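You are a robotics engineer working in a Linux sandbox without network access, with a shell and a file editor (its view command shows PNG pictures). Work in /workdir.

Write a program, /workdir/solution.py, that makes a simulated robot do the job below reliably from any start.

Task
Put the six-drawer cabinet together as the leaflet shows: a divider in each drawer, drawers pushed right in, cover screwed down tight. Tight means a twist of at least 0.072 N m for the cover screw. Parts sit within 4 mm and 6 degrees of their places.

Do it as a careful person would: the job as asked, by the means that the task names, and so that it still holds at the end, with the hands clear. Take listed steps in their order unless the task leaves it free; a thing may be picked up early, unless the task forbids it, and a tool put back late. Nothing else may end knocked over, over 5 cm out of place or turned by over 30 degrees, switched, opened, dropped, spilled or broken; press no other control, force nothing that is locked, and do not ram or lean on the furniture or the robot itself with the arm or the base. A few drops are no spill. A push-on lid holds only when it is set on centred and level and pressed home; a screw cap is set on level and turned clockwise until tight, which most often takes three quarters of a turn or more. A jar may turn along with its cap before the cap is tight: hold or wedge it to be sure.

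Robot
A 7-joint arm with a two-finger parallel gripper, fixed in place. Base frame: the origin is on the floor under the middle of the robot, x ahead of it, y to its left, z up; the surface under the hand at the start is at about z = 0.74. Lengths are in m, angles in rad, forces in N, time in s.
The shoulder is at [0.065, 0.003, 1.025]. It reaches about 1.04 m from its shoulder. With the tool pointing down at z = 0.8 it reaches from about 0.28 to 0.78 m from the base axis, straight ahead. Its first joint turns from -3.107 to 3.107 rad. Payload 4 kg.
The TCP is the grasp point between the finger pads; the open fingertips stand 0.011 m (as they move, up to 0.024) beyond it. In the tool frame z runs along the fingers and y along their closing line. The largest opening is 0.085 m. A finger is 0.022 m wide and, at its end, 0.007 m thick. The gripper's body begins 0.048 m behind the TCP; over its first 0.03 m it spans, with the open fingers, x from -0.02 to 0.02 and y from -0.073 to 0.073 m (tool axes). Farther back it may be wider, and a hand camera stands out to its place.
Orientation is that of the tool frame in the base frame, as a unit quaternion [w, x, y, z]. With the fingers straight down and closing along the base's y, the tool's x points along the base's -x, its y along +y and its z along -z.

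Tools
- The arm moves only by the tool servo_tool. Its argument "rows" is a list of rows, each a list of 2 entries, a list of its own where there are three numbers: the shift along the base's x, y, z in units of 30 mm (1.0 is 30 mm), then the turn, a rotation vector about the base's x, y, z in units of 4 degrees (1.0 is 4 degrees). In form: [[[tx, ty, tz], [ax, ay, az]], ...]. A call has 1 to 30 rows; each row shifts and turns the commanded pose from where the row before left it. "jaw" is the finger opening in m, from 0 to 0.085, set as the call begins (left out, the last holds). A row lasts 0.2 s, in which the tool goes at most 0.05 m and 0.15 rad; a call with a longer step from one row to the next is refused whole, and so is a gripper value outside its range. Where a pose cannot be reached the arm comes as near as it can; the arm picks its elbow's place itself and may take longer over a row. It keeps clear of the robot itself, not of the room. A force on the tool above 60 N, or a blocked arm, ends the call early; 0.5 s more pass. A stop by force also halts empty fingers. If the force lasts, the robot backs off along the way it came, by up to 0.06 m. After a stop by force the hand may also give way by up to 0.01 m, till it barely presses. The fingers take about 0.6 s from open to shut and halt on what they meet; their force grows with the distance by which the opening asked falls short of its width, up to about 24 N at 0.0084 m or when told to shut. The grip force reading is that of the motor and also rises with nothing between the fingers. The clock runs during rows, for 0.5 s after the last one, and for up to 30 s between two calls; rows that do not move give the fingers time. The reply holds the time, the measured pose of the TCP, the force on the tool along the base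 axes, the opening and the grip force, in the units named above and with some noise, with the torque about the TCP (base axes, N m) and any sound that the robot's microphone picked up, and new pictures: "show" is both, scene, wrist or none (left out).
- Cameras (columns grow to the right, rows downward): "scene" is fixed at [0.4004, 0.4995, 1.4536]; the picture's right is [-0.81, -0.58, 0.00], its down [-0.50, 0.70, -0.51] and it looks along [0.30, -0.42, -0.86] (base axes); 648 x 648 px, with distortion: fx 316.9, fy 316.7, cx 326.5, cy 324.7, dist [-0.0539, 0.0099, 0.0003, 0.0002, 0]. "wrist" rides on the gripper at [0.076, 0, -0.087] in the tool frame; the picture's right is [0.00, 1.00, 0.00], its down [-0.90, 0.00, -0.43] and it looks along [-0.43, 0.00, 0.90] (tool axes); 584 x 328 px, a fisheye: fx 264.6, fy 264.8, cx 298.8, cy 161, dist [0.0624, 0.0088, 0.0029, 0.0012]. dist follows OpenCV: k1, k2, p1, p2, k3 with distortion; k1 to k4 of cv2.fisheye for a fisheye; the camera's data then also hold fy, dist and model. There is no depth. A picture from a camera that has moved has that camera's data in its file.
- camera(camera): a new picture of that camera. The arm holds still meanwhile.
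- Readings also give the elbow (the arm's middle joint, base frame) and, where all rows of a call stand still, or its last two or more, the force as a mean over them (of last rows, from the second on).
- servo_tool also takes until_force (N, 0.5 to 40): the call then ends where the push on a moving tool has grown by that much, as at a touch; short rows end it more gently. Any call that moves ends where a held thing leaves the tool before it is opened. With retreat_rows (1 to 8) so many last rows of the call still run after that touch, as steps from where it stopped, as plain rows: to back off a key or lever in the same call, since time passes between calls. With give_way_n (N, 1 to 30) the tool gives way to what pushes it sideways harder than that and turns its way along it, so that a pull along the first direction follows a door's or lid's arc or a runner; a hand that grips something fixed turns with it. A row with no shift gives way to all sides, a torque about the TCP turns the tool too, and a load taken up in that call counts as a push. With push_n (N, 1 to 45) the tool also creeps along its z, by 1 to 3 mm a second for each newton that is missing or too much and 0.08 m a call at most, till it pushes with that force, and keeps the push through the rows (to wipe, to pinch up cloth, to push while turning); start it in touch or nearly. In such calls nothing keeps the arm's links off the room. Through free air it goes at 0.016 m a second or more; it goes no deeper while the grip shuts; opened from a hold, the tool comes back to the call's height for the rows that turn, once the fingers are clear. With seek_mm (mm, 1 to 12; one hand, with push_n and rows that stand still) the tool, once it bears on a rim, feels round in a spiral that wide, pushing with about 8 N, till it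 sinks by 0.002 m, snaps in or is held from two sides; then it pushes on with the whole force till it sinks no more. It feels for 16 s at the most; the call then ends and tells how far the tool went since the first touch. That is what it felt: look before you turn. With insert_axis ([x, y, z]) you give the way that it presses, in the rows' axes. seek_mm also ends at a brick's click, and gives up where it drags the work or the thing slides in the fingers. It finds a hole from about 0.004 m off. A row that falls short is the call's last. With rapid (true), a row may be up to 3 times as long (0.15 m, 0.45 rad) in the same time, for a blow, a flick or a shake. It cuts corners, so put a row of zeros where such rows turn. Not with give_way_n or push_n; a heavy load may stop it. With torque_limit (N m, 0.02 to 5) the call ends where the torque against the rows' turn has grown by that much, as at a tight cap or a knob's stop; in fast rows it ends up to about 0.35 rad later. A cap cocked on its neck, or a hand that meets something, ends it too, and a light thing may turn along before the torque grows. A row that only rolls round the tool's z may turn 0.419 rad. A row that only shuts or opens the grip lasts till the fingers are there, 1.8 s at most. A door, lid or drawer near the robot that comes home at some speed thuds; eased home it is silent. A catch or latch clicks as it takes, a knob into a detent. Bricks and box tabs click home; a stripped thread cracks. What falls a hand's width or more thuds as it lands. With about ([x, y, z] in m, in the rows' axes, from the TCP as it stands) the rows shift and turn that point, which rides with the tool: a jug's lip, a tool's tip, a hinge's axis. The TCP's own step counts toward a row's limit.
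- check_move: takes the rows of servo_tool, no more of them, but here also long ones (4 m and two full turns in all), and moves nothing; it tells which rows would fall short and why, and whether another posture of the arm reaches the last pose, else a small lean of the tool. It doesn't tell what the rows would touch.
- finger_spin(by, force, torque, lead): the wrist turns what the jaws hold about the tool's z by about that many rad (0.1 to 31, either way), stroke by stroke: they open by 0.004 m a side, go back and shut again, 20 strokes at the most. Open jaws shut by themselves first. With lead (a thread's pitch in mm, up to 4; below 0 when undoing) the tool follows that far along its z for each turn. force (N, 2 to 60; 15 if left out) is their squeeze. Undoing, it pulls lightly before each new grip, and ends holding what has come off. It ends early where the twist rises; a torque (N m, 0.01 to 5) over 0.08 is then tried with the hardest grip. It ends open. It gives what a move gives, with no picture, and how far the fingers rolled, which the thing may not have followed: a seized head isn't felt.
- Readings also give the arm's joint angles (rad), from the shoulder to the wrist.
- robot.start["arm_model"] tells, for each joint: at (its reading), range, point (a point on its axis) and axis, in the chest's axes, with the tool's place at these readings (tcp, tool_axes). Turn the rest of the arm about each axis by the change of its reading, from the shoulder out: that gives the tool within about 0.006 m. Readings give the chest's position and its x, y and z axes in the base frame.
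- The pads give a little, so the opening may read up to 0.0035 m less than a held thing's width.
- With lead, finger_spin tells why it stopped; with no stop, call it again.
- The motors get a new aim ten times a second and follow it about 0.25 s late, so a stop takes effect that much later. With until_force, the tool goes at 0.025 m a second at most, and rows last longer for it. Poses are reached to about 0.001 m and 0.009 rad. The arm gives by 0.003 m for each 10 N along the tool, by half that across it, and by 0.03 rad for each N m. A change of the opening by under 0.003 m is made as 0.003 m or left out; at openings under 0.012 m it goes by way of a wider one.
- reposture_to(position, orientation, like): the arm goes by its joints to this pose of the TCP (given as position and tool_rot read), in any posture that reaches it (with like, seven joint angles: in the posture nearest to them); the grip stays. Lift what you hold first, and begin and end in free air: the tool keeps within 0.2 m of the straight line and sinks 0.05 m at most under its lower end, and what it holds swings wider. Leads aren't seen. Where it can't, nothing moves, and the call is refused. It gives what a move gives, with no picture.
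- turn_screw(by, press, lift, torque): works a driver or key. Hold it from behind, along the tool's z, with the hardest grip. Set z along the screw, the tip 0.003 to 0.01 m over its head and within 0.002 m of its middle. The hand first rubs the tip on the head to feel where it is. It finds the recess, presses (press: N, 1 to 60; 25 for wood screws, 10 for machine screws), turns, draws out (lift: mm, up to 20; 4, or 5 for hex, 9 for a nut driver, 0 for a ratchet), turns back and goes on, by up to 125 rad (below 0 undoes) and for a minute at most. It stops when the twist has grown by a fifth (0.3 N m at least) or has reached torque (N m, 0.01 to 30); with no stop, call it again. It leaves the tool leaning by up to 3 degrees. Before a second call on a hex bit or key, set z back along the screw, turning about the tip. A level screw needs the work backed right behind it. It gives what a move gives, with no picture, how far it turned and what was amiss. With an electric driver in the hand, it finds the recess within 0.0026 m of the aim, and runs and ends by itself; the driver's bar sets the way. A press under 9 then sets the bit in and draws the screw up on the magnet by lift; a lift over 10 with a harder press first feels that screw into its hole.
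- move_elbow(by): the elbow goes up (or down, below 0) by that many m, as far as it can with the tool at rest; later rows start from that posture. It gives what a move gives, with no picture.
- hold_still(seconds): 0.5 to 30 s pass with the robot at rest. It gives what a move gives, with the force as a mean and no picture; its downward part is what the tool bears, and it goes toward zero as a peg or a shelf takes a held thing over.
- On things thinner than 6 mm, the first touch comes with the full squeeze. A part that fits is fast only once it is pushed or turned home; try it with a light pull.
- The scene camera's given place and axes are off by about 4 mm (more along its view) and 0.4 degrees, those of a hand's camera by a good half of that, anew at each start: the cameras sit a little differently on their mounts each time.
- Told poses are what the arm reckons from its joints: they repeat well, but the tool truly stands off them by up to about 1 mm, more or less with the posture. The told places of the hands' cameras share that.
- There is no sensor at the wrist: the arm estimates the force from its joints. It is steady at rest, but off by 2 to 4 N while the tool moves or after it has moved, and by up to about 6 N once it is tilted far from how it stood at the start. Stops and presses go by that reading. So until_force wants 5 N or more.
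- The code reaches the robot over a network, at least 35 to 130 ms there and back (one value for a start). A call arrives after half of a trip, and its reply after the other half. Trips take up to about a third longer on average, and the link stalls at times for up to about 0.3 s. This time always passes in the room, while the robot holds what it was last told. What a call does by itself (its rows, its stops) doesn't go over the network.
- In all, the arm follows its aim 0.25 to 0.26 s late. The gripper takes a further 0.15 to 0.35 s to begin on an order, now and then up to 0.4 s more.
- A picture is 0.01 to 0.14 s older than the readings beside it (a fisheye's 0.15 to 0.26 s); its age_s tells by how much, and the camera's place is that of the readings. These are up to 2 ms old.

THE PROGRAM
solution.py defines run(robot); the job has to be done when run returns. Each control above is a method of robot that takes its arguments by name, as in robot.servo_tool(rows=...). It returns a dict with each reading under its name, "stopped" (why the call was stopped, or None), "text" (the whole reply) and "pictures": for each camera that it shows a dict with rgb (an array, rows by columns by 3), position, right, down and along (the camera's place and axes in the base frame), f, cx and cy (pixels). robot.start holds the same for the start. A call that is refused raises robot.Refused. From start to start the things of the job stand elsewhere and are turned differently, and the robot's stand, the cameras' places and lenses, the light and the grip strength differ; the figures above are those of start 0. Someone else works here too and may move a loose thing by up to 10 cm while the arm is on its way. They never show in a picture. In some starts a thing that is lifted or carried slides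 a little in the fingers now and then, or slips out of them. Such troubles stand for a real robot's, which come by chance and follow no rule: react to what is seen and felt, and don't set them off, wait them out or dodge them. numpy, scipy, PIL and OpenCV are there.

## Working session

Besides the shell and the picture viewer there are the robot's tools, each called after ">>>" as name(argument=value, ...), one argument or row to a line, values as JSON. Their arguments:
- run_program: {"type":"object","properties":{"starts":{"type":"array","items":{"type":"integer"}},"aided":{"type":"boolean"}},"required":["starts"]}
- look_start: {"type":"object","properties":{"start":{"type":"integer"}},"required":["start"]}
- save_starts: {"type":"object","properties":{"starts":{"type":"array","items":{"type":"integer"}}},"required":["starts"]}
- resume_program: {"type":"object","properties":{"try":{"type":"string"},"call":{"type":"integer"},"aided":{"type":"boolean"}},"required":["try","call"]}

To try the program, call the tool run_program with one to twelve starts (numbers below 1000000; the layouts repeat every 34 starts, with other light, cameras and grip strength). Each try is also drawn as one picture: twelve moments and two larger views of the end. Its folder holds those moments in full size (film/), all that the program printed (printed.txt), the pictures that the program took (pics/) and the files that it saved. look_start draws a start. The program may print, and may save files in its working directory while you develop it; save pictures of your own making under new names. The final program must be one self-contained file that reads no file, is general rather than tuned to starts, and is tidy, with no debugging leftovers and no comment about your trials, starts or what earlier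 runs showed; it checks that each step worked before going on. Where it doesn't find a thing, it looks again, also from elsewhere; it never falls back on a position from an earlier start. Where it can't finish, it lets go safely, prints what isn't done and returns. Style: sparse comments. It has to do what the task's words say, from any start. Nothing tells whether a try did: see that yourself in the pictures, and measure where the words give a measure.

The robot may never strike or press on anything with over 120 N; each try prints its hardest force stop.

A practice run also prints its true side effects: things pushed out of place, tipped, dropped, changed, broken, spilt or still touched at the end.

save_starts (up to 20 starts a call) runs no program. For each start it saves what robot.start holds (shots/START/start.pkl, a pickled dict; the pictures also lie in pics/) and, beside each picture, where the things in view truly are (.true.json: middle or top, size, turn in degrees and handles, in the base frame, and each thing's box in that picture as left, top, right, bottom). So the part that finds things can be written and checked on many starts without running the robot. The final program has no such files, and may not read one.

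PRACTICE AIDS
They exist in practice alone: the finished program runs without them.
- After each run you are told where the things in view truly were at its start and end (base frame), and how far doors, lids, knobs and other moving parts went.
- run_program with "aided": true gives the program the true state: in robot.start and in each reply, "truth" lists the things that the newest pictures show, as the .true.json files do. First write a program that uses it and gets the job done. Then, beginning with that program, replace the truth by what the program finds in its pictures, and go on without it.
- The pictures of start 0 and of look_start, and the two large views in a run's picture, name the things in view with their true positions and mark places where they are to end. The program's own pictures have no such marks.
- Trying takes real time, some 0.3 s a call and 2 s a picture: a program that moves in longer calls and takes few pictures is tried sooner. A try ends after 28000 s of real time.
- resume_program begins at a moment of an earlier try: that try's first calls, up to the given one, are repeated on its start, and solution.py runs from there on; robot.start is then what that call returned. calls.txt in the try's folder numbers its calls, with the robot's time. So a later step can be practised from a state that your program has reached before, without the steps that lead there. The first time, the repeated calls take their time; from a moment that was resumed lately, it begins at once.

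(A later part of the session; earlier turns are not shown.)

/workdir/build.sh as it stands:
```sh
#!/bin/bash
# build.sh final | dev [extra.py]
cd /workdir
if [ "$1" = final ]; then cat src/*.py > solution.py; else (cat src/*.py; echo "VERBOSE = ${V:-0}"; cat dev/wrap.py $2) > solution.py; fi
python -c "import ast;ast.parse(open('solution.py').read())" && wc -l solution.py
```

```bash
cd /workdir; cat src/d_sight.py
```

```text
# ---------------------------------------------------------------- pictures

# log(red / green) and log(blue / green), less the table's
TINTS = {'table': [(0, 0)], 'grey': [(-0.06, 0.15)], 'teal': [(-0.3, 0.28)], 'wood': [(0.2, -0.1)],
         'blue': [(-0.4, 0.75), (-0.7, 1.0)], 'yellow': [(0.2, -0.8), (0.22, -1.5)], 'other': [(-0.6, -0.3), (0.7, -0.3)]}
COLOURS = list(TINTS)


class View:
    """A picture of the wrist camera, with the tool's pose and the opening at that moment."""

    def __init__(self, reply, mount):
        self.lens = picture = reply['pictures']['wrist']
        self.width = reply['width']
        self.image = picture['rgb'].astype(np.float32)
        axes = Rotation.from_matrix(np.stack([picture['right'], picture['down'], picture['along']], 1)).as_matrix()
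        self.tool = pose(reply['position'], axes @ MOUNT[:3, :3].T)
        self.camera = self.tool @ mount
        grain = np.abs(self.image - cv2.GaussianBlur(self.image, (0, 0), 2))
        self.faint = 0.8 + 1.1 * np.median(grain)
        self.labels = None

    def project(self, points):
        p, lens = apply(inv(self.camera), points), self.lens
        r = np.hypot(p[..., 0], p[..., 1]) + 1e-12
        angle = np.arctan2(r, p[..., 2])
        scale = angle * np.polyval(list(lens['dist'][3::-1]) + [1], angle ** 2) / r
        return np.stack([p[..., 0] * scale * lens['f'] + lens['cx'], p[..., 1] * scale * lens['fy'] + lens['cy']], -1)

    def shows(self, points, others=(), border=4):
        """Which points lie in the picture, not hidden by the hand or the other parts."""
        pixels, eye = self.project(points), self.camera[:3, 3]
        seen = ((pixels > border) & (pixels < np.array(self.image.shape[1::-1]) - 1 - border)).all(1)
        for boxes, T in [(finger_boxes(self.width), self.tool)] + [(part.shape.boxes, part.pose) for part in others]:
            seen[seen] = ~hides(boxes, apply(inv(T), eye), apply(inv(T), points[seen]))
        return seen

    def tones(self, blur=1.2):
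        """Per pixel: the two colour ratios and the brightness, as logarithms."""
        r, g, b = np.log(cv2.GaussianBlur(self.image, (0, 0), blur) + 3).transpose(2, 0, 1)
        return np.stack([r - g, b - g, g], -1)

    def colours(self, points, table):
        """The index in COLOURS of what the picture shows at these points."""
        if self.labels is None:
            tones = self.tones() - table
            away = [np.min([np.linalg.norm(tones[..., :2] - tint, axis=-1) for tint in TINTS[name]], 0) for name in COLOURS]
            self.labels = np.argmin(away, 0)
            self.labels[(self.labels < 2) & (tones[..., 2] < -1.2)] = COLOURS.index('other')
        return self.labels[self.cells(self.project(points))]

    def cells(self, pixels):
        """Rows and columns of the nearest pixels."""
        pixels = np.clip(np.rint(pixels).astype(int), 0, np.array(self.image.shape[1::-1]) - 1)
        return pixels[..., 1], pixels[..., 0]

    def likeness(self, colour, table):
        """Per pixel, from -1 to 1, how much more it is like this colour than like any other, glare allowed for."""
        tones, white = self.tones(0.8) - table, np.array(TINTS['grey'][0])
        own = np.min([np.linalg.norm(tones[..., :2] - tint - glare * (white - tint), axis=-1) + 0.06 * glare
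                      for tint in TINTS[colour] for glare in (0, 0.2, 0.4, 0.6)], 0)
        rest = np.min([np.linalg.norm(tones[..., :2] - tint, axis=-1)
                       for name in COLOURS if name != colour for tint in TINTS[name]], 0)
        return np.where((colour == 'grey') & (tones[..., 2] < -1), -1, np.clip((rest - own) / 0.08, -1, 1))

    def edges(self, parts):
        """For each of 12 directions, how far each pixel is from an edge that runs so and is none of the parts'."""
        smooth = cv2.GaussianBlur(self.image, (0, 0), 0.9)
        dx, dy = (cv2.Sobel(smooth, -1, *order, scale=1 / 8) for order in ((1, 0), (0, 1)))
        xx, yy, xy = ((a * b).sum(2) for a, b in ((dx, dx), (dy, dy), (dx, dy)))
        across, slope = 0.5 * np.arctan2(2 * xy, xx - yy), np.sqrt(xx + yy)
        grid, step = np.mgrid[:slope.shape[0], :slope.shape[1]], np.array([np.sin(across), np.cos(across)])
        flanks = np.maximum(*(ndimage.map_coordinates(slope, grid + k * step, order=1) for k in (-1, 1)))
        ridge = slope > np.maximum(1.6 * self.faint, flanks)
        known = np.zeros((12,) + slope.shape, np.uint8)
        for part in parts:
            edges = Edges(self, part.shape, part.pose, [other for other in parts if other is not part], 0, 9999)
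            bins = np.rint(np.arctan2(*edges.normals.T[::-1]) * 12 / np.pi).astype(int) % 12
            known[(bins, *self.cells(edges.pixels))] = 1
        maps = []
        for i in range(12):
            along = ridge & (np.abs(wrap(2 * across - i * np.pi / 6)) < 0.55)
            old = cv2.dilate(known[i], np.ones((5, 5))) > 0
            maps.append(np.minimum(*(cv2.distanceTransform(np.uint8(~mask), cv2.DIST_L2, 3) + extra
                                     for mask, extra in ((along & ~old, 0), (along, 1.5)))))
        return np.array(maps)

    def ground(self, size):
        """The picture without what is smaller than so many pixels, and how much each pixel stands out from that."""
        plain = copy.copy(self)
        plain.image, plain.labels = np.float32(cv2.medianBlur(np.uint8(self.image), size)), None
        return plain, np.abs(self.tones(0.8) - plain.tones(0.8)) @ np.float32([1, 2, 0.5])

    def steel(self, table):
        """Per pixel, how much greyer and brighter it is than the ground round it; a shadow counts for little."""
        own, plain = (view.tones(0.8) - table for view in (self, self.ground(41)[0]))
        tinge, rest = (np.linalg.norm(tones[..., :2] - TINTS['grey'][0], axis=-1) for tones in (plain, own))
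        light = (own - plain)[..., 2]
        return np.float32(np.minimum(3 * np.maximum(tinge - rest, 0) + np.maximum(0.5 * light, -0.25 * light), 0.45))


def table_tone(views):
    tones = np.concatenate([view.tones(2)[10:200:3, 100:-100:3].reshape(-1, 3) for view in views])
    counts, *bins = np.histogram2d(tones[:, 0], tones[:, 1], 100, [[-1, 1], [-1, 1]])
    counts = ndimage.gaussian_filter(counts, 1)
    # The table is the most yellowish of the colours that fill much of the pictures.
    peaks = np.argwhere((counts == ndimage.maximum_filter(counts, 5)) & (counts > 0.3 * counts.max()))
    i, j = peaks[peaks[:, 1].argmin()]
    return np.median(tones[np.linalg.norm(tones[:, :2] - [bins[0][i] + 0.01, bins[1][j] + 0.01], axis=1) < 0.05], 0)


# ---------------------------------------------------------------- fitting a shape's edges to pictures

class Edges:
    """The edges that a picture shows across a shape's outline, up to reach pixels from it."""

    def __init__(self, view, shape, T, others, reach, most=900):
        self.view = view
        local, tangents = shape.outline(apply(inv(T), view.camera[:3, 3]))
        points, tangents = apply(T, local), tangents @ T[:3, :3].T
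        pixels = view.project(points)
        along = (view.project(points + 1e-3 * tangents) - pixels) / 1e-3
        length = np.linalg.norm(along, axis=1)
        keep = np.flatnonzero((isinstance(shape, Lines) | view.shows(points, others)) & (length > 2))
        keep = keep[::len(keep) // most + 1]
        self.local, self.pixels, self.normals = local[keep], pixels[keep], unit(along[keep])[:, ::-1] * [-1, 1]
        broadside = np.linalg.norm(np.cross(unit(points - view.camera[:3, 3]), unit(tangents)), axis=1)
        self.worth = np.minimum(2 * broadside, 1)[keep]
        along = unit(along[keep]) * np.clip(length[keep, None] / 10, 0.25, 1)
        steps = np.arange(-np.ceil(2 * reach) - 5, np.ceil(2 * reach) + 6) / 2
        self.offsets = steps[4:-4]
        self.peaks = self.strength = np.zeros((0, len(self.offsets)))
        if len(keep):
            xy = (self.pixels[:, None] + steps[:, None] * self.normals[:, None]).astype(np.float32)
            profile = np.mean([cv2.remap(view.image, xy + np.float32(k * along[:, None]), None, cv2.INTER_CUBIC,
                                         borderMode=cv2.BORDER_REPLICATE) for k in (-2.4, -1.2, 0, 1.2, 2.4)], 0)
            slope = np.linalg.norm(2 * ndimage.gaussian_filter1d(profile, 1.3, axis=1, order=1), axis=2)[:, 3:-3]
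            before, at, after = slope[:, :-2], slope[:, 1:-1], slope[:, 2:]
            self.peaks = self.offsets + 0.25 * (before - after) / np.minimum(before - 2 * at + after, -1e-6)
            self.strength = np.clip((at / view.faint - 1) / 2.5, 0, 1) * ((at > before) & (at >= after))

    def match(self, spread):
        """Takes the likeliest edge for each point; gives how many points' worth of the outline are borne out."""
        merit = self.strength * np.exp(-0.5 * (np.clip(self.peaks / spread, -9, 9)) ** 2)
        best = np.arange(len(merit)), merit.argmax(1)
        self.weights = self.strength[best]
        self.found = self.pixels + self.normals * np.where(self.weights > 0, self.peaks[best], 0)[:, None]
        return merit[best] @ self.worth

    def misfit(self, T, pivot):
        """Pixels from the outline to the matched edges, and how the outline answers to a nudge about the pivot."""
        points = apply(T, self.local)
        pixels = self.view.project(points)
        pull = np.stack([((self.view.project(points + 1e-5 * axis) - pixels) * self.normals).sum(1) / 1e-5
                         for axis in pivot[:3, :3].T], 1)
        return ((self.found - pixels) * self.normals).sum(1), np.c_[pull, np.cross(apply(inv(pivot), points), pull)]

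    def trust(self, miss, spread):
        return self.weights * self.worth / (1 + (miss / spread) ** 2) ** 2 / 0.7 ** 2


def slack(x=0.0, y=0.0, z=0.0, rx=0.0, ry=0.0, rz=0.0):
    """How far a pose may be off, in mm and degrees."""
    return np.array([x * MM, y * MM, z * MM, rx * DEG, ry * DEG, rz * DEG]) + 1e-7


def search(shape, T, views, doubt, pivot, others):
    """The nudge within the doubt that puts most of the outline on edges, tried over the three widest ways."""
    sets = [Edges(view, shape, T, others, 1, 900 // len(views)) for view in views]
    for edges in sets:
        edges.match(1)
    motion = np.concatenate([edges.misfit(T, pivot)[1] for edges in sets]) * doubt
    if len(motion) < 3:
        return np.zeros(6)
    travel = np.sqrt(np.mean(motion ** 2, 0))
    ways = np.argsort(-travel)[:3]
    counts = np.clip(np.ceil(travel[ways] / 0.6), 1, 14).astype(int)
    blur = max(0.6, 0.8 * (travel[ways] / counts).max())
    reach = min(np.percentile(np.abs(motion[:, ways]).sum(1), 90) + 2, 45)
    sets = [Edges(view, shape, T, others, reach, 900 // len(views)) for view in views]
    strength = np.concatenate([edges.strength * edges.worth[:, None] for edges in sets])
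    merit = ndimage.grey_dilation(np.log(strength + 1e-3), mode='nearest',
                                  structure=-0.5 * (np.arange(-12, 13)[None] / 2 / blur) ** 2)
    merit = np.exp(merit).astype(np.float32)
    merit[:, [0, -1]] = 0
    grid = np.array(list(itertools.product(*[np.linspace(-1, 1, 2 * n + 1) for n in counts])), np.float32)
    columns = np.float32(2 * motion[:, ways]) @ grid.T + np.float32(merit.shape[1] / 2)
    score = np.take_along_axis(merit, np.clip(columns, 0, merit.shape[1] - 1).astype(np.int32), 1).mean(0)
    step = np.zeros(6)
    step[ways] = grid[np.argmax(score * (1 - 0.03 * (grid ** 2).sum(1)))]
    return step * doubt


def fit(shape, T, views, doubt, pivot=None, others=()):
    """The pose near T that suits the pictures, the share of the outline that they bear out, and its point count."""
    pivot = T if pivot is None else pivot
    step = search(shape, T, views, doubt, pivot, others)
    for spread in (1.5, 1.0, 0.7):
        sets = [Edges(view, shape, nudge(T, step, pivot), others, 2 * spread) for view in views]
        merit, count = sum(edges.match(spread) for edges in sets), sum(edges.worth.sum() for edges in sets)
        for _ in range(3):
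            normal, pull = np.diag(4 / doubt ** 2), -4 * step / doubt ** 2
            for edges in sets:
                miss, motion = edges.misfit(nudge(T, step, pivot), pivot)
                weighed = motion.T * edges.trust(miss, spread)
                normal, pull = normal + weighed @ motion, pull + weighed @ miss
            step = step + np.linalg.solve(normal, pull)
    return nudge(T, step, pivot), merit / max(count, 8), count


def fit_held(shape, T, view, pivot, others):
    """As fit, for a part between the pads: it can slide and swivel along them, and hardly move across them."""
    options = [fit(shape, T, [view], slack(1.5, 0.7, 1.2, 0.7, 1.2, 0.7), pivot, others)]
    for swivel in (0, -5, 5, -10, 10, -16, 16):
        slid, share, count = fit(shape, nudge(T, slack(z=2, ry=swivel), pivot), [view],
                                 slack(6, 0.7, 6, 0.7, 3.5, 0.7), pivot, others)
        options.append((slid, share - 0.04 - 0.002 * abs(swivel), count))
    return max(options, key=lambda option: (option[1] - 0.3) * option[2])


def plate_end(part, T, view, table):
    """How far along its length a plate seen edge-on stands from T, by the lower corner nearer the camera."""
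    side, offsets = np.sign(apply(inv(T), view.camera[:3, 3])[0]), np.arange(-60, 61) * 1e-4
    points = apply(T, [[(side * (part.shape.high[0] + x), y * part.shape.high[1], 0) for y in (-0.4, 0, 0.4)]
                       for x in offsets])
    profile = cv2.remap(view.image, np.float32(view.project(points)), None, cv2.INTER_CUBIC).mean(1)
    tones = np.log(np.maximum(ndimage.gaussian_filter1d(profile, 3, axis=0), 0) + 3)
    tints = tones[:, [0, 2]] - tones[:, [1]] - table[:2]
    change = np.linalg.norm(tints[20:] - tints[:-20], axis=1)
    edge = 10 + np.argmax(change >= max(0.6 * change.max(), 0.15))
    if change.max() < 0.15 or np.linalg.norm(tints[:edge - 9].mean(0) - TINTS[part.kind.colour][0]) > 0.3:
        return np.inf
    slope = np.linalg.norm(ndimage.gaussian_filter1d(profile, 3.5, axis=0, order=1), axis=1)
    return side * offsets[edge + np.argmax(slope[edge:edge + 13])]


def lying_screw(views, spot, table, parts):
    """The pose of a screw that lies near a spot on a plain level, and how well its silhouette and its edges match."""
    xy = np.stack(np.mgrid[-56:57, -56:57], -1) * 0.5 * MM
    points = spot + np.dstack([xy, np.full(xy.shape[:2], 0.0033)])
    steel = np.mean([cv2.remap(view.steel(table), np.float32(view.project(points)), None, cv2.INTER_LINEAR)
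                     for view in views], 0)
    options = []
    for yaw in np.arange(0, 360, 5) * DEG:
        local = xy[28:-28, 28:-28] @ turn(z=yaw)[:2, :2]
        along, across = np.abs(np.array([local, local - [0.0067, 0]]) / MM).transpose(3, 0, 1, 2)
        out = np.minimum(np.maximum(along[0] - 8.7, across[0] - 2.1), np.maximum(along[1] - 2.4, across[1] - 4.15))
        figure = np.float32(np.clip(0.5 - out, 0, 1))
        score = np.nan_to_num(cv2.matchTemplate(steel, figure, cv2.TM_CCOEFF_NORMED, mask=np.float32(out < 4)), posinf=0)
        cell = np.unravel_index(score.argmax(), score.shape)
        options.append((flat(*spot + np.r_[xy[28:, 28:][cell], 0], yaw) @ LYING, score[cell]))
    options.sort(key=lambda option: -option[1])
    ends = options[0], next(option for option in options if option[0][:3, 2] @ options[0][0][:3, 2] < -0.8)
    fits = [(*fit(SCREW, T, views, slack(1, 1, 0, rz=3), pose(spot), parts)[:2], match) for T, match in ends]
    return max(fits, key=lambda option: option[1] + option[2])


def screw_in_hole(views, seat):
    """The pose of a screw in a wide hole, upright or leaning on the rim, and how well the pictures bear it out."""
    options, pivot = [fit(SCREW, seat, views, slack(1.5, 1.5, 0))[:2]], seat @ shift(z=0.0035)
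    for angle in np.arange(8) * np.pi / 4:
        T = nudge(seat, slack(rx=10 * np.cos(angle), ry=10 * np.sin(angle)), pivot)
        T, share, _ = fit(SCREW, T, views, slack(0.5, 0.5, 0.5, 4, 4), pivot)
        options.append((T, share - 0.08))
    return max(options, key=lambda option: option[1])


def screw_near(views, spot, table, parts):
    """The pose of a screw that lies or stands near a spot on a plain level; None if the pictures show something else."""
    T, share, match = lying_screw(views, spot, table, parts)
    foot = shift(*apply(T, SCREW.centre)[:2], spot[2])
    for stance in (foot, foot @ shift(z=0.0175) @ DOWN):
        standing, borne, count = fit(SCREW, stance, views, slack(7, 7, 0), pose(spot), parts)
        if borne > share + 0.1 and count > 40:
            T, share = standing, borne
    metal, beside = [], []
    for view in views:
        grey = view.likeness('grey', table)
        metal.append(grey[view.cells(view.project(apply(T, np.linspace(0.002, 0.016, 8)[:, None] * UP)))].mean())
        angles = np.arange(120) * 3 * DEG
        circle = np.c_[np.cos(angles), np.sin(angles)] @ view.camera[:3, :2].T
        rings = apply(T, SCREW.centre) + np.arange(15, 28, 3)[:, None, None] * MM * circle
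        beside.append(np.median(((grey > 0) & (view.ground(41)[1] > 0.12))[view.cells(view.project(rings))].sum(1)))
    # Metal that goes on beyond a screw's length may be the shaft of a tool.
    return T if max(metal) > 0.2 and match + share > (1.13 if min(beside) < 2 else 1.28) else None


def support(shape, T, views, others=()):
    """The share of the outline that the pictures bear out; a middling one if little of it is seen."""
    sets = [Edges(view, shape, T, others, 2) for view in views]
    return (sum(edges.match(0.8) for edges in sets) + 3) / (sum(edges.worth.sum() for edges in sets) + 10)


def facing(shape, T, views, others=()):
    """By how much the pictures favour the pose over the same turned about."""
    return support(shape.marks(), T, views, others) - support(shape.marks(), T @ ABOUT, views, others)


def calibrate(views, known, mount, height):
    """Adjusts the camera's mount, the table's height, the parts' poses and the arm's small errors to one another."""
    pairs, parts = [], [part for part in known if not part.base]
    for (i, view), (j, part) in itertools.product(enumerate(views), enumerate(parts)):
        others = [other for other in known if other is not part]
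        if view.shows(apply(part.pose, part.shape.corners)).sum() >= 4:
            T, share, count = fit(part.shape, part.pose, [view], slack(9, 9, 4, rz=4), others=others)
            if share > 0.35 and count > 60:
                pairs.append((i, j, T, others))
    doubt = np.concatenate([slack(3, 3, 3, 0.3, 0.3, 0.3), [0.5 * MM]]
                           + [slack(0.4, 0.4, 0.4, 0.04, 0.04, 0.04)] * len(views) + [slack(30, 30, 0, rz=20)] * len(parts))
    state, tools, places = np.zeros(len(doubt)), [view.tool for view in views], [part.pose for part in parts]
    sets = [Edges(views[i], parts[j].shape, T, others, 2) for i, j, T, others in pairs]
    pads = [Edges(view, PADS, fit(PADS, view.tool, [view], slack(5, 5, 8))[0], (), 2) for view in views[::2]]
    for spread in (8, 3, 1.5, 1.0, 0.7, 0.7):
        if spread < 1.5:
            sets = [Edges(views[i], parts[j].shape, parts[j].pose, others, 2 * spread) for i, j, _, others in pairs]
        normal, pull = np.diag(1 / doubt ** 2), -state / doubt ** 2
        for (i, j, _, _), edges in zip(pairs, sets):
            edges.match(min(spread, 1))
            miss, by_part = edges.misfit(parts[j].pose, places[j])
            by_mount, by_arm = (-edges.misfit(parts[j].pose, pivot)[1] for pivot in (views[i].camera, tools[i]))
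            motion = np.c_[by_mount, by_part[:, 2], by_arm, by_part]
            columns = np.r_[0:7, 7 + 6 * i + np.arange(6), 7 + 6 * (len(views) + j) + np.arange(6)]
            weighed = motion.T * edges.trust(miss, spread)
            normal[np.ix_(columns, columns)] += weighed @ motion
            pull[columns] += weighed @ miss
        for edges, step in zip(pads, state[7:].reshape(-1, 6)[::2]):
            edges.match(1)
            miss, motion = edges.misfit(nudge(edges.view.tool, step, edges.view.tool), edges.view.camera)
            normal[:6, :6] += motion.T * edges.trust(miss, spread) @ motion
            pull[:6] -= motion.T * edges.trust(miss, spread) @ miss
        state += np.linalg.solve(normal, pull)
        steps, fixed = state[7:].reshape(-1, 6), nudge(mount, state[:6], mount)
        for view, tool, step in zip(views, tools, steps):
            view.camera = nudge(tool, step, tool) @ fixed
        for part, place, step in zip(parts, places, steps[len(views):]):
            part.move_to(shift(z=state[6]) @ nudge(place, step, place))
    return fixed, height + state[6]


# ---------------------------------------------------------------- finding a part that lies anyhow

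def evidence(views, points, colour, table, parts):
    """Per point, from -1 to 1, how far the pictures tell of something of this colour that is none of the parts."""
    votes = np.array([np.float32(view.likeness(colour, table))[view.cells(view.project(points))] for view in views])
    some = np.flatnonzero((votes > 0.3).sum(0) > len(views) // 8)
    votes, voters = votes[:, some], np.full(len(some), 0.25 * len(views))
    for view, vote in zip(views, votes):
        eye, seen = view.camera[:3, 3], view.shows(points[some], parts)
        vote *= seen
        new = view.shows(eye + 3 * (points[some[vote > 0]] - eye), [part for part in parts if part.kind.colour == colour])
        vote[vote > 0] *= np.where(new, 1, 0.25)
        voters += 0.75 * seen
    total = np.full(len(points), -1.0)
    total[some] = np.maximum((np.minimum(votes, 1.5 * votes).sum(0) - 0.5) / voters, -1)
    return total


class Search:
    """Anneals many poses of a shape toward those that fill a field of evidence and put their edges on the pictures'."""

    def __init__(self, shape, field, origin, cell, views, parts):
        self.shape, self.field, self.origin, self.cell = shape, field, origin, cell
        self.views = [(view, view.edges(parts)) for view in views]
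        self.middle = (shape.points.min(0) + shape.points.max(0)) / 2 * UP
        self.radius = np.linalg.norm(shape.high - shape.centre)
        chosen = np.linspace(0, len(shape.points) - 1, 60).astype(int)
        self.edge, self.tangents = shape.points[chosen] - self.middle, unit(shape.tangents[chosen])
        pull = np.minimum(0.7 * cell, shape.high - shape.centre)
        inner = np.r_[shape.points[chosen], (shape.points[chosen[::2]] + shape.points[chosen[::-2]]) / 2]
        self.inner = np.clip(inner, shape.low + pull, shape.high - pull) - self.middle

    def score(self, R, at, blur):
        """blur is how far a pose may be off."""
        turned = R.as_matrix().transpose(0, 2, 1)
        cells = (self.inner @ turned + at[:, None] - self.origin) / self.cell
        score = ndimage.map_coordinates(self.field, cells.transpose(2, 0, 1), order=1, cval=-1).mean(1)
        points, tangents = self.edge @ turned + at[:, None], self.tangents @ turned
        for view, distances in self.views if blur < 0.15 * self.radius else ():
            pixels = view.project(points)
            along = view.project(points + 1e-4 * tangents) - pixels
            bins = np.rint(np.arctan2(along[..., 0], -along[..., 1]) * 12 / np.pi).astype(int) % 12
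            near = 1 / (1 + (distances[(bins, *view.cells(pixels))] / (1 + blur * 600)) ** 2)
            score += 1.5 * near.mean(1) / len(self.views)
        return score

    def poses(self):
        """The distinct poses that come out, the best first."""
        rng = np.random.default_rng(0)
        marked = ndimage.gaussian_filter(np.maximum(self.field, 0), self.radius / self.cell / 4).ravel() ** 3 + 1e-15
        cells = np.unravel_index(rng.choice(len(marked), 30000, p=marked / marked.sum()), self.field.shape)
        at, R = self.origin + self.cell * np.c_[cells], Rotation.from_quat(rng.normal(size=(30000, 4)))
        scores = self.score(R, at, self.radius)
        for stage, spread in enumerate(np.geomspace(0.3, 0.006, 24)):
            keep = np.argsort(-scores)[:max(16, int(500 * 0.8 ** stage))]
            noise = rng.normal(size=(len(keep), 30, 6)) * spread * (np.arange(30) > 0)[:, None]
            at = (at[keep, None] + 0.5 * self.radius * noise[..., :3]).reshape(-1, 3)
            R = Rotation.from_rotvec(noise[..., 3:].reshape(-1, 3)) * R[np.repeat(keep, 30)]
            scores = self.score(R, at, spread * self.radius)
            best = scores.reshape(-1, 30).argmax(1) + 30 * np.arange(len(keep))
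            R, at, scores = R[best], at[best], scores[best]
        found = []
        for i in np.argsort(-scores):
            T = pose(at[i], R[i].as_matrix()) @ pose(-self.middle)
            if all(self.shape.apart(T, other) > 0.004 for other in found):
                found.append(T)
        return found

    def filled(self, T):
        return self.score(Rotation.from_matrix(T[None, :3, :3]), apply(T, [self.middle]), self.radius)[0]


def locate(part, views, far_views, spot, height, table, parts):
    """The pose of a part that lies anyhow near a spot, and how well the pictures bear it out."""
    shape = part.shape
    radius = np.linalg.norm(shape.high - shape.centre)
    cell, reach = min(0.004, radius / 14), 1.2 * radius + 0.025
    origin = np.r_[spot[:2] - reach, max(height - cell / 2, spot[2] - reach)]
    grid = np.stack(np.mgrid[tuple(slice(a, b, cell) for a, b in zip(origin, spot + reach))], -1)
    points = grid.reshape(-1, 3)
    field = evidence(views + far_views, points, part.kind.colour, table, parts)
    for other in parts:
        field[field > -1] -= inside(other.shape.boxes, apply(inv(other.pose), points[field > -1]), -cell / 2)
    search = Search(shape, (field - (points[:, 2] < height)).reshape(grid.shape[:3]), origin, cell, views, parts)
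    middle, options = pose(search.middle), []
    for guess in search.poses()[:3]:
        guesses = [guess @ middle @ turn(*np.pi * axis) @ inv(middle) for axis in np.r_[np.zeros((1, 3)), np.eye(3)]]
        for T in [max(guesses, key=lambda T: T[2, 2])] if part.kind.holder else guesses:
            for doubt in (slack(2, 2, 2, 0.5, 0.5, 0.5), slack(1, 1, 1, 2, 2, 2)):
                T, share, count = fit(shape, T, views, doubt, T @ middle, parts)
            sunk = max(0, height - 0.003 - apply(T, shape.boxes.transpose(0, 2, 1))[..., 2].min())
            merit = share * count / (count + 15) + min(0, search.filled(T) - 0.1) - 30 * sunk + 0.02 * T[2, 2]
            options.append((merit, (merit - 0.33) * count, T))
    # A pose with few edges in sight suits a bare outline well; the one that accounts for more edges is the true one.
    return max(options, key=lambda option: option[1])[2], max(option[0] for option in options)
```

```bash
cd /workdir; grep -h "TRIAL\|END\|drag" runs/043_start30/log.txt | cut -c1-130 | head -40; ls runs/043_start30 | head; cat dev/wrap.py | head -80
```

```text
  29   118 TRIAL found up 0.16 [0.711 0.171 0.743]
  56   172 TRIAL FAIL the screw is not taken
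  76   245 TRIAL found up 0.16 [0.721 0.196 0.743]
  86   266 TRIAL FAIL the screw is not taken
 102   322 TRIAL found up 0.16 [0.73  0.197 0.743]
 114   356 TRIAL FAIL the screw has slipped out
 137   452 TRIAL found up 0.16 [0.799 0.319 0.743]
 137   452 drag screw
 141   468 TRIAL FAIL the screw cannot be taken
 158   523 TRIAL found up 0.16 [0.796 0.314 0.743]
 158   523 drag screw
 162   540 TRIAL FAIL the screw cannot be taken
 179   598 TRIAL found up 0.16 [0.791 0.309 0.743]
 214   690 TRIAL stood
 228   742 TRIAL found up -1.0 [0.718 0.181 0.748]
 228   742 drag screw
 233   764 TRIAL FAIL the screw cannot be taken
 248   815 TRIAL found up 0.16 [0.703 0.187 0.743]
 258   835 TRIAL FAIL the screw is not taken
 273   885 TRIAL found up 0.16 [0.702 0.175 0.743]
 283   907 TRIAL FAIL the screw has slipped out
 298   956 TRIAL found up 0.16 [0.696 0.287 0.743]
 323  1010 TRIAL FAIL the arm was stopped: stopped in row 8: the force on the tool changed by as much as was asked; the commanded 
 343  1075 TRIAL found up -1.0 [0.66  0.189 0.748]
 343  1075 drag screw
 348  1097 TRIAL FAIL the screw cannot be taken
 363  1146 TRIAL found up 0.16 [0.642 0.191 0.743]
 373  1168 TRIAL FAIL the screw is not taken
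 388  1217 TRIAL found up 0.16 [0.648 0.186 0.743]
 398  1239 TRIAL FAIL the screw has slipped out
 431  1378 TRIAL FAIL no screw is to be seen
calls.txt
film
film.png
log.pkl
log.txt
pics
printed.txt
solution.py


# ---- dev logging
import pickle, traceback, time
FUSE = [None]; JOB = [None]; PLAN = [lambda part: None]; LOG = []; LINES = []; CALL = [0]; TRUTH = [None]; NOW = [0]
def say(*a): LINES.append('%4d %5.0f ' % (CALL[0], NOW[0]) + ' '.join(str(x) for x in a))
def six(D): return '(%.1f %.1f %.1f | %.1f %.1f %.1f)' % (*(D[:3, 3] * 1e3), *(rotvec(D) / DEG))
SHN = {id(v): k for k, v in list(globals().items()) if isinstance(v, Shape)}
class Spy:
    def __init__(s, r): s.r = r; s.start = r.start; s.Refused = r.Refused
    def drop(s, k):
        rows = k['rows']
        if FUSE[0] >= len(rows): FUSE[0] -= len(rows); return s.r.servo_tool(**k)
        n, FUSE[0] = FUSE[0], None; Z = [[[0, 0, 0], [0, 0, 0]]]
        if n: s.r.servo_tool(**dict(k, rows=rows[:n], show='none')); CALL[0] += 1
        s.r.servo_tool(rows=(rows[n:n + 3] + Z * 3)[:3], jaw=min(0.085, JOB[0].grip.width + 0.012), until_force=10) if 'until_force' in k else s.r.servo_tool(rows=(rows[n:n + 3] + Z * 3)[:3], jaw=min(0.085, JOB[0].grip.width + 0.012))
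        s.r.servo_tool(rows=Z * 3); CALL[0] += 2
        rep = s.r.servo_tool(rows=Z, jaw=0, show=k.get('show', 'none')); rep['stopped'] = 'INJECTED at z %.0f' % (rep['position'][2] * 1e3 - 740); return rep
    def __getattr__(s, n):
        f = getattr(s.r, n)
        def g(**k):
            try: rep = s.drop(k) if n == 'servo_tool' and FUSE[0] is not None and JOB[0].held and 'jaw' not in k else f(**k)
            except s.Refused as e: say('REFUSED', n, str(e)[:200]); raise
            CALL[0] += 1; NOW[0] = rep.get('time', NOW[0])
            if rep.get('truth'): TRUTH[0] = rep['truth']; LOG.append(('truth', CALL[0], rep['truth']))
            for p in (rep.get('pictures') or {}).values(): p['call'] = CALL[0]
            extra = [l for l in rep.get('text', '').split('\n') if not l.startswith(('time', 'position', 'tool_rot', 'force:', 'torque:', 'width', 'grasp_force', 'joint angles', 'elbow', 'chest', 'truth', 'pictures', 'picture', 'mean force', 'joints allow', 'force stops', 'stops so far')) and l.strip()]
            if 'as much as was asked' in (rep.get('stopped') or ''): say('  touch', rep['stopped'][11:17], 'z%.1f' % (rep['position'][2] * 1e3 - 740))
            elif rep.get('stopped') or extra: say('  !', n, 'z%.0f' % (rep.get('position', [0, 0, 0])[2] * 1e3 - 740), (rep.get('stopped') or '')[:60], '|'.join(e for e in extra if not e.startswith('stopped'))[:130])
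            LOG.append(('call', CALL[0], n, k, {a: b for a, b in rep.items() if a not in ('pictures', 'truth', 'text')}))
            return rep
        return g
_View = View.__init__
def _vi(s, reply, *a, **k):
    _View(s, reply, *a, **k); picture = s.lens; s.call = picture.get('call', 0)
    LOG.append(('view', s.call, dict({a: b for a, b in picture.items() if a != 'rgb'}, tcp=reply['position']), s.width))
View.__init__ = _vi
_fit = fit; QUIET = [0]
def nm(sh): return SHN.get(id(sh)) or (sh.boxes, sh.points, sh.tangents)
def lab(sh): return SHN.get(id(sh), 'whole%d' % len(sh.boxes))
def fit(shape, T, views, doubt, pivot=None, others=(), **k):
    r = _fit(shape, T, views, doubt, pivot, others, **k); P = T if pivot is None else pivot
    if not QUIET[0]:
        say('   fit', len(LOG), lab(shape), six(inv(P) @ r[0] @ inv(T) @ P), '%.2f/%d' % r[1:3])
        LOG.append(('fit', CALL[0], nm(shape), T, [(v.call, v.camera) for v in views], doubt, pivot, [(SHN.get(id(o.shape)), o.pose) for o in others], r))
    return r
def quiet(f):
    def g(*a, **k):
        QUIET[0] += 1
        try: return f(*a, **k)
        finally: QUIET[0] -= 1
    return g
_fh = quiet(fit_held)
def fit_held(shape, T, view, pivot, others):
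    r = _fh(shape, T, view, pivot, others); P = pivot
    say('   HELD', len(LOG), SHN.get(id(shape)), six(inv(P) @ r[0] @ inv(T) @ P), '%.2f/%d' % r[1:3])
    LOG.append(('fit', CALL[0], SHN.get(id(shape)), T, [(view.call, view.camera)], None, pivot, [(SHN.get(id(o.shape)), o.pose) for o in others], r))
    return r
_pe = plate_end
def plate_end(*a):
    r = _pe(*a); say('   end %.1f' % (r * 1e3)); return r
_cal = quiet(calibrate)
def calibrate(*a):
    r = _cal(*a); say('calibrate', six(inv(MOUNT) @ r[0]), round(r[1], 4)); return r
_facing = facing
def facing(shape, *a):
    r = _facing(shape, *a)
    if not QUIET[0]: say('   facing', SHN.get(id(shape)), round(r, 2))
    return r
_find = quiet(Bench.find)
def _c(s, part, *a):
    r = _find(s, part, *a); T = part.pose; FOUND.append('%s %.2f(%.0f,%.0f,%.0f)' % (part.name[:5], r, T[0, 3] * 1e3, T[1, 3] * 1e3, yaw_of(T) / DEG)); return r
Bench.find = _c; FOUND = []
_sv = Bench.survey
def _s(s, *a):
    try: return _sv(s, *a)
    finally: say('found', ' '.join(FOUND)); FOUND.clear()
Bench.survey = _s
_move = Arm.move
def _m(s, *g, **k):
```

```bash
cd /workdir; sed -n 80,140p dev/wrap.py; grep -v "   fit\|found \|facing" runs/043_start26/log.txt | sed -n 1,110p | cut -c1-140
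```

```text
def _m(s, *g, **k):
    r = _move(s, *g, **k)
    if g and VERBOSE: say('   mv', 'err', six(inv(pose(g[-1][:3, 3])) @ s.tool @ inv(pose(axes=g[-1][:3, :3]))), 'z%.1f' % (s.tool[2, 3] * 1e3 - 740), 'F', s.force.round(1).tolist(), 'w%.1f' % (s.width * 1e3), 'q%.1f %.1f' % (s.joints[2], s.joints[6]))
    return r
Arm.move = _m
_settle = Arm.settle
def _st(s, goal, points, tol):
    global VERBOSE
    c, v, VERBOSE = CALL[0], VERBOSE, 0; e = lambda: np.linalg.norm((apply(goal, points) - apply(s.tool, points))[:, :2], axis=1).max() * 1e3
    a = e(); r = _settle(s, goal, points, tol); VERBOSE = v; say('   settle %.2f -> %.2f in %d' % (a, e(), CALL[0] - c)); return r
Arm.settle = _st
def trace(cls, n):
    f = getattr(cls, n)
    def g(s, *a, **k):
        JOB[0] = s
        if n in ('install', 'screw_in') and not s.held and not (LOG[-1][0] == 'snap'): LOG.append(('snap', CALL[0], snap(s)))
        if n == 'take': FUSE[0] = None; a[0].t0 = NOW[0]
        if n != 'install': say(n, *[x.name if isinstance(x, Part) else x if isinstance(x, (str, int)) else 'w%.0f c%.2f %s' % (x.width * 1e3, x.cost, x.sort) if isinstance(x, Grip) else '' for x in a])
        c = CALL[0]
        try: r = f(s, *a, **k)
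        except Exception as e:
            if not isinstance(e, (Mishap, s.robot.Refused)): raise KeyboardInterrupt(' '.join(traceback.format_exc().split())[-400:])
            if not hasattr(e, 'said'): e.said = 1; say('  MISHAP in', n, e)
            raise
        if n == 'take': FUSE[0] = PLAN[0](a[0])
        if n == 'release': FUSE[0] = None
        if n == 'install' and CALL[0] > c: say('  => ', r.name, six(inv(s.frame.pose) @ r.pose))
        return r
    setattr(cls, n, g)
for n in ('take', 'insert', 'release', 'install', 'fetch', 'put_back', 'slot_in', 'lay_down', 'recover', 'set_down', 'screw_in', 'tighten', 'find_screw', 'feel_in', 'transfer', 'inspect', 'push_in', 'hunt', 'drag', 'slide'):
    trace(Job, n)
_loc = quiet(locate)
def locate(part, views, far, spot, height, table, parts):
    t = time.process_time(); r = _loc(part, views, far, spot, height, table, parts)
    say('LOCATE', len(LOG), part.name, 'spot', (spot * 1e3).round().tolist(), 'at', (apply(r[0], part.shape.centre) * 1e3).round(1).tolist(), 'up', r[0][2, :3].round(2).tolist(), 'merit %.2f' % r[1], '%.0fs' % (time.process_time() - t))
    LOG.append(('locate', CALL[0], part.name, [(v.call, v.camera) for v in views], spot, height, table, [(p.name, p.pose) for p in parts], r, [(v.call, v.camera) for v in far]))
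    return r
_hh = Job.head_height
def _h(s, *a):
    r = _hh(s, *a); say('head', r and round(r * 1e3, 1)); return r
Job.head_height = _h
_ls = lying_screw
def lying_screw(*a):
    r = _ls(*a); say('   lying', apply(r[0], SCREW.centre)[:2].round(4).tolist(), round(np.arctan2(r[0][1, 2], r[0][0, 2]) / DEG), round(float(r[1]), 2), round(float(r[2]), 2)); return r
_sp = Plan.specks
def _k(s, *a):
    r = _sp(s, *a); say('specks', a[0], [(round(float(c), 1), *p[:2].round(3).tolist()) for c, p in sorted(r, key=lambda x: -x[0])[:6]]); return r
Plan.specks = _k
def snap(J):
    al = list(dict.fromkeys(J.kit + J.parts))
    return dict(mount=J.mount, height=J.height, tone=J.tone, worked=J.worked, room=J.room, clutter=np.float16(J.fixtures.data), tight=[al.index(p) for p in J.tight],
                parts=[(p.name, p.pose, al.index(p.base) if p.base else -1, p.fallen, p in J.parts) for p in al])
def unsnap(robot, S):
    J = Job(robot); J.mount, J.height, J.tone, J.worked, J.clutter = S['mount'], S['height'], S['tone'], S['worked'], cKDTree(np.float64(S['clutter']))
    al = J.kit + [Part(p[0]) for p in S['parts'][len(J.kit):]]; J.fixtures = J.clutter; J.room = S['room']; J.tight = [al[i] for i in S['tight']]
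    for p, (n, T, b, f, k) in zip(al, S['parts']): p.pose, p.fallen = T, f; p.rest_on(al[b] if b >= 0 else None)
    J.parts = [p for p, r in zip(al, S['parts']) if r[4]]; return J
_sv2 = Bench.survey
def _s2(s):
    if s.fixtures is not None: LOG.append(('snap', CALL[0], snap(s)))
    return _sv2(s)
  15    54 calibrate (1.7 0.1 1.5 | -0.3 0.0 -0.0) 0.7393
  15    54 find_screw
  26    88 specks table [(8.0, 0.676, 0.162), (6.6, 0.636, -0.442), (3.6, 0.604, 0.546), (3.2, 0.66, 0.414), (3.0, 0.56, 0.358), (3.0, 0.508
  26    88 specks teal []
  26    88 specks wood [(3.8, 0.58, 0.222), (3.6, 0.472, 0.234), (3.3, 0.5, 0.254), (3.2, 0.536, 0.254), (2.9, 0.468, 0.25), (2.8, 0.58, 0.2
  26    88 specks wood [(3.5, 0.48, -0.278), (2.5, 0.484, -0.142), (2.0, 0.512, -0.146)]
  29   115    lying [0.6714, 0.161] 20 0.56 0.76
  29   115 fetch screw 
  29   115 transfer screw 0 w16 c0.29 (120, 1) 
  29   115 take screw w16 c0.29 (120, 1)
  30   131    lying [0.6716, 0.1607] 16 0.63 0.92
  33   135    settle 0.45 -> 0.45 in 0
  37   141 set_down 
  40   149 release 
  42   153    lying [0.6802, 0.2101] -25 0.71 0.92
  42   153 take screw w4 c0.00 ('x', 1)
  44   164    lying [0.6805, 0.2102] -25 0.75 0.93
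  47   168    settle 0.45 -> 0.45 in 0
  49   171   touch row 4: z26.0
  50   172 release 
  51   173   MISHAP in take the screw is not taken
  51   173 TRIAL FAIL the screw is not taken
  52   175 find_screw
  63   201 specks table [(5.7, 0.636, -0.442), (3.9, 0.544, 0.35), (3.8, 0.504, -0.29), (3.5, 0.604, 0.238), (3.5, 0.604, 0.25), (3.2, 0.652
  63   201 specks teal []
  63   201 specks wood [(3.8, 0.404, 0.226), (3.7, 0.58, 0.222), (3.1, 0.4, 0.246), (3.0, 0.472, 0.214), (3.0, 0.372, 0.242), (2.8, 0.472, 0
  63   201 specks wood [(2.6, 0.484, -0.282), (1.9, 0.48, -0.146), (1.8, 0.512, -0.146)]
  66   224    lying [0.6355, -0.4407] -45 0.41 0.75
  70   242    lying [0.547, 0.3495] 25 0.33 0.63
  74   264    lying [0.4926, -0.2811] -106 0.33 0.7
  77   280    lying [0.6048, 0.2241] -85 0.27 0.7
  79   290    lying [0.6033, 0.2499] 98 0.44 0.66
  83   312    lying [0.6482, 0.3715] 76 0.3 0.69
  83   312   MISHAP in find_screw no screw is to be seen
  83   312 TRIAL FAIL no screw is to be seen
  84   314 find_screw
  96   342 specks table [(8.0, 0.636, -0.442), (4.9, 0.652, 0.382), (3.7, 0.604, 0.25), (3.4, 0.604, 0.546), (3.3, 0.552, 0.35), (3.1, 0.632
  96   342 specks teal []
  96   342 specks wood [(3.9, 0.472, 0.218), (3.4, 0.504, 0.242), (3.3, 0.58, 0.222), (3.2, 0.536, 0.254), (3.2, 0.472, 0.234), (3.2, 0.576,
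  96   342 specks wood [(2.4, 0.516, -0.146), (2.2, 0.48, -0.278), (2.0, 0.484, -0.146)]
  99   364    lying [0.6344, -0.4423] -39 0.37 0.72
 103   384    lying [0.5996, 0.5581] -70 0.08 0.67
 105   397    lying [0.6277, 0.3044] 85 0.37 0.72
 109   414    lying [0.4537, 0.4417] 84 0.49 0.68
 113   434    lying [0.605, 0.5045] -74 0.37 0.63
 116   452    lying [0.7118, 0.1839] -81 0.72 0.76
 116   452 fetch screw 
 116   452 transfer screw 0 w13 c0.31 (210, 1) 
 116   452 take screw w13 c0.31 (210, 1)
 117   462    lying [0.7114, 0.1834] -81 0.75 0.75
 124   469    settle 0.54 -> 0.08 in 4
 128   474 set_down 
 131   481 release 
 133   484    lying [0.6992, 0.2095] -35 0.71 0.84
 133   484 take screw w4 c0.00 ('x', 1)
 135   496    lying [0.6999, 0.2107] -36 0.75 0.9
 138   500    settle 0.09 -> 0.09 in 0
 140   503   touch row 4: z25.8
 141   504 release 
 142   505   MISHAP in take the screw is not taken
 142   505 TRIAL FAIL the screw is not taken
 143   507 find_screw
 154   532 specks table [(7.2, 0.72, 0.21), (7.2, 0.636, -0.442), (3.8, 0.604, 0.542), (3.1, 0.508, -0.29), (3.0, 0.48, -0.29), (3.0, 0.548,
 154   532 specks teal []
 154   532 specks wood [(3.8, 0.58, 0.222), (3.3, 0.536, 0.254), (3.2, 0.6, 0.222), (3.2, 0.404, 0.206), (3.1, 0.5, 0.25), (3.1, 0.44, 0.21)
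 154   532 specks wood [(2.6, 0.484, -0.142), (2.4, 0.48, -0.274), (2.0, 0.516, -0.146)]
 157   557    lying [0.7154, 0.2093] 4 0.63 0.81
 157   557 take screw w4 c0.00 ('x', 1)
 159   569    lying [0.7155, 0.2094] 10 0.67 0.89
 163   574    settle 0.56 -> 0.37 in 1
 165   576   touch row 4: z26.0
 166   577 release 
 167   578   MISHAP in take the screw is not taken
 167   578 TRIAL FAIL the screw is not taken
 168   580 find_screw
 180   609 specks table [(7.0, 0.724, 0.214), (5.9, 0.636, -0.442), (4.2, 0.508, -0.29), (4.1, 0.544, 0.35), (4.1, 0.604, 0.234), (4.0, 0.60
 180   609 specks teal []
 180   609 specks wood [(3.7, 0.58, 0.222), (3.3, 0.536, 0.254), (3.2, 0.58, 0.27), (3.0, 0.372, 0.242), (3.0, 0.54, 0.23), (2.9, 0.472, 0.2
 180   609 specks wood [(2.6, 0.484, -0.282), (1.9, 0.512, -0.146)]
 183   633    lying [0.7232, 0.2128] 22 0.64 0.86
 183   633 fetch screw 
 183   633 transfer screw 0 w17 c0.41 (285, 0) 
 183   633 take screw w17 c0.41 (285, 0)
 184   645    lying [0.7226, 0.213] 15 0.61 0.91
 187   649    settle 0.45 -> 0.45 in 0
 191   654 set_down 
 194   662 release 
 196   665    lying [0.6801, 0.2106] -24 0.68 0.9
 196   665 take screw w4 c0.00 ('x', 1)
 197   674    lying [0.6801, 0.2113] -25 0.7 0.91
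 200   678    settle 0.30 -> 0.30 in 0
 202   681   touch row 4: z25.9
 204   684 set_down 
 205   690   ! servo_tool z67 stopped in row 27: the held thing left the tool; the command 
 205   690   MISHAP in set_down the screw has slipped out
 205   690 TRIAL FAIL the screw has slipped out
 206   692 find_screw
 218   720 specks table [(7.7, 0.636, -0.442), (4.2, 0.66, 0.382), (3.7, 0.604, 0.25), (3.6, 0.548, 0.35), (3.5, 0.604, 0.546), (3.0, 0.504,
 218   720 specks teal []
 218   720 specks wood [(3.4, 0.472, 0.218), (3.4, 0.58, 0.222), (3.3, 0.58, 0.27), (3.2, 0.504, 0.242), (3.0, 0.536, 0.254), (2.8, 0.472, 0
 218   720 specks wood [(2.5, 0.484, -0.142), (2.3, 0.48, -0.278)]
 221   742    lying [0.591, 0.116] 84 0.3 0.67
 225   762    lying [0.6347, -0.4418] -39 0.37 0.72
 228   777    lying [0.4517, 0.4141] 84 0.41 0.71
 232   794    lying [0.5746, 0.2065] 19 0.51 0.59
 235   810    lying [0.5392, 0.2852] 175 0.29 0.74
 239   830    lying [0.4717, 0.3149] 71 0.82 0.59
 239   830 fetch screw 
 239   830 transfer screw 0 w11 c0.15 (15, 1) 
 239   830 take screw w11 c0.15 (15, 1)
```

```bash
cd /workdir; df -h . | tail -1
```

```text
/dev/vda        252G  3.6G   78G   5% /
```

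```bash
cd /workdir; cp -r src v/src_0101_2030; V=0 ./build.sh dev
```

```text
2265 solution.py
```

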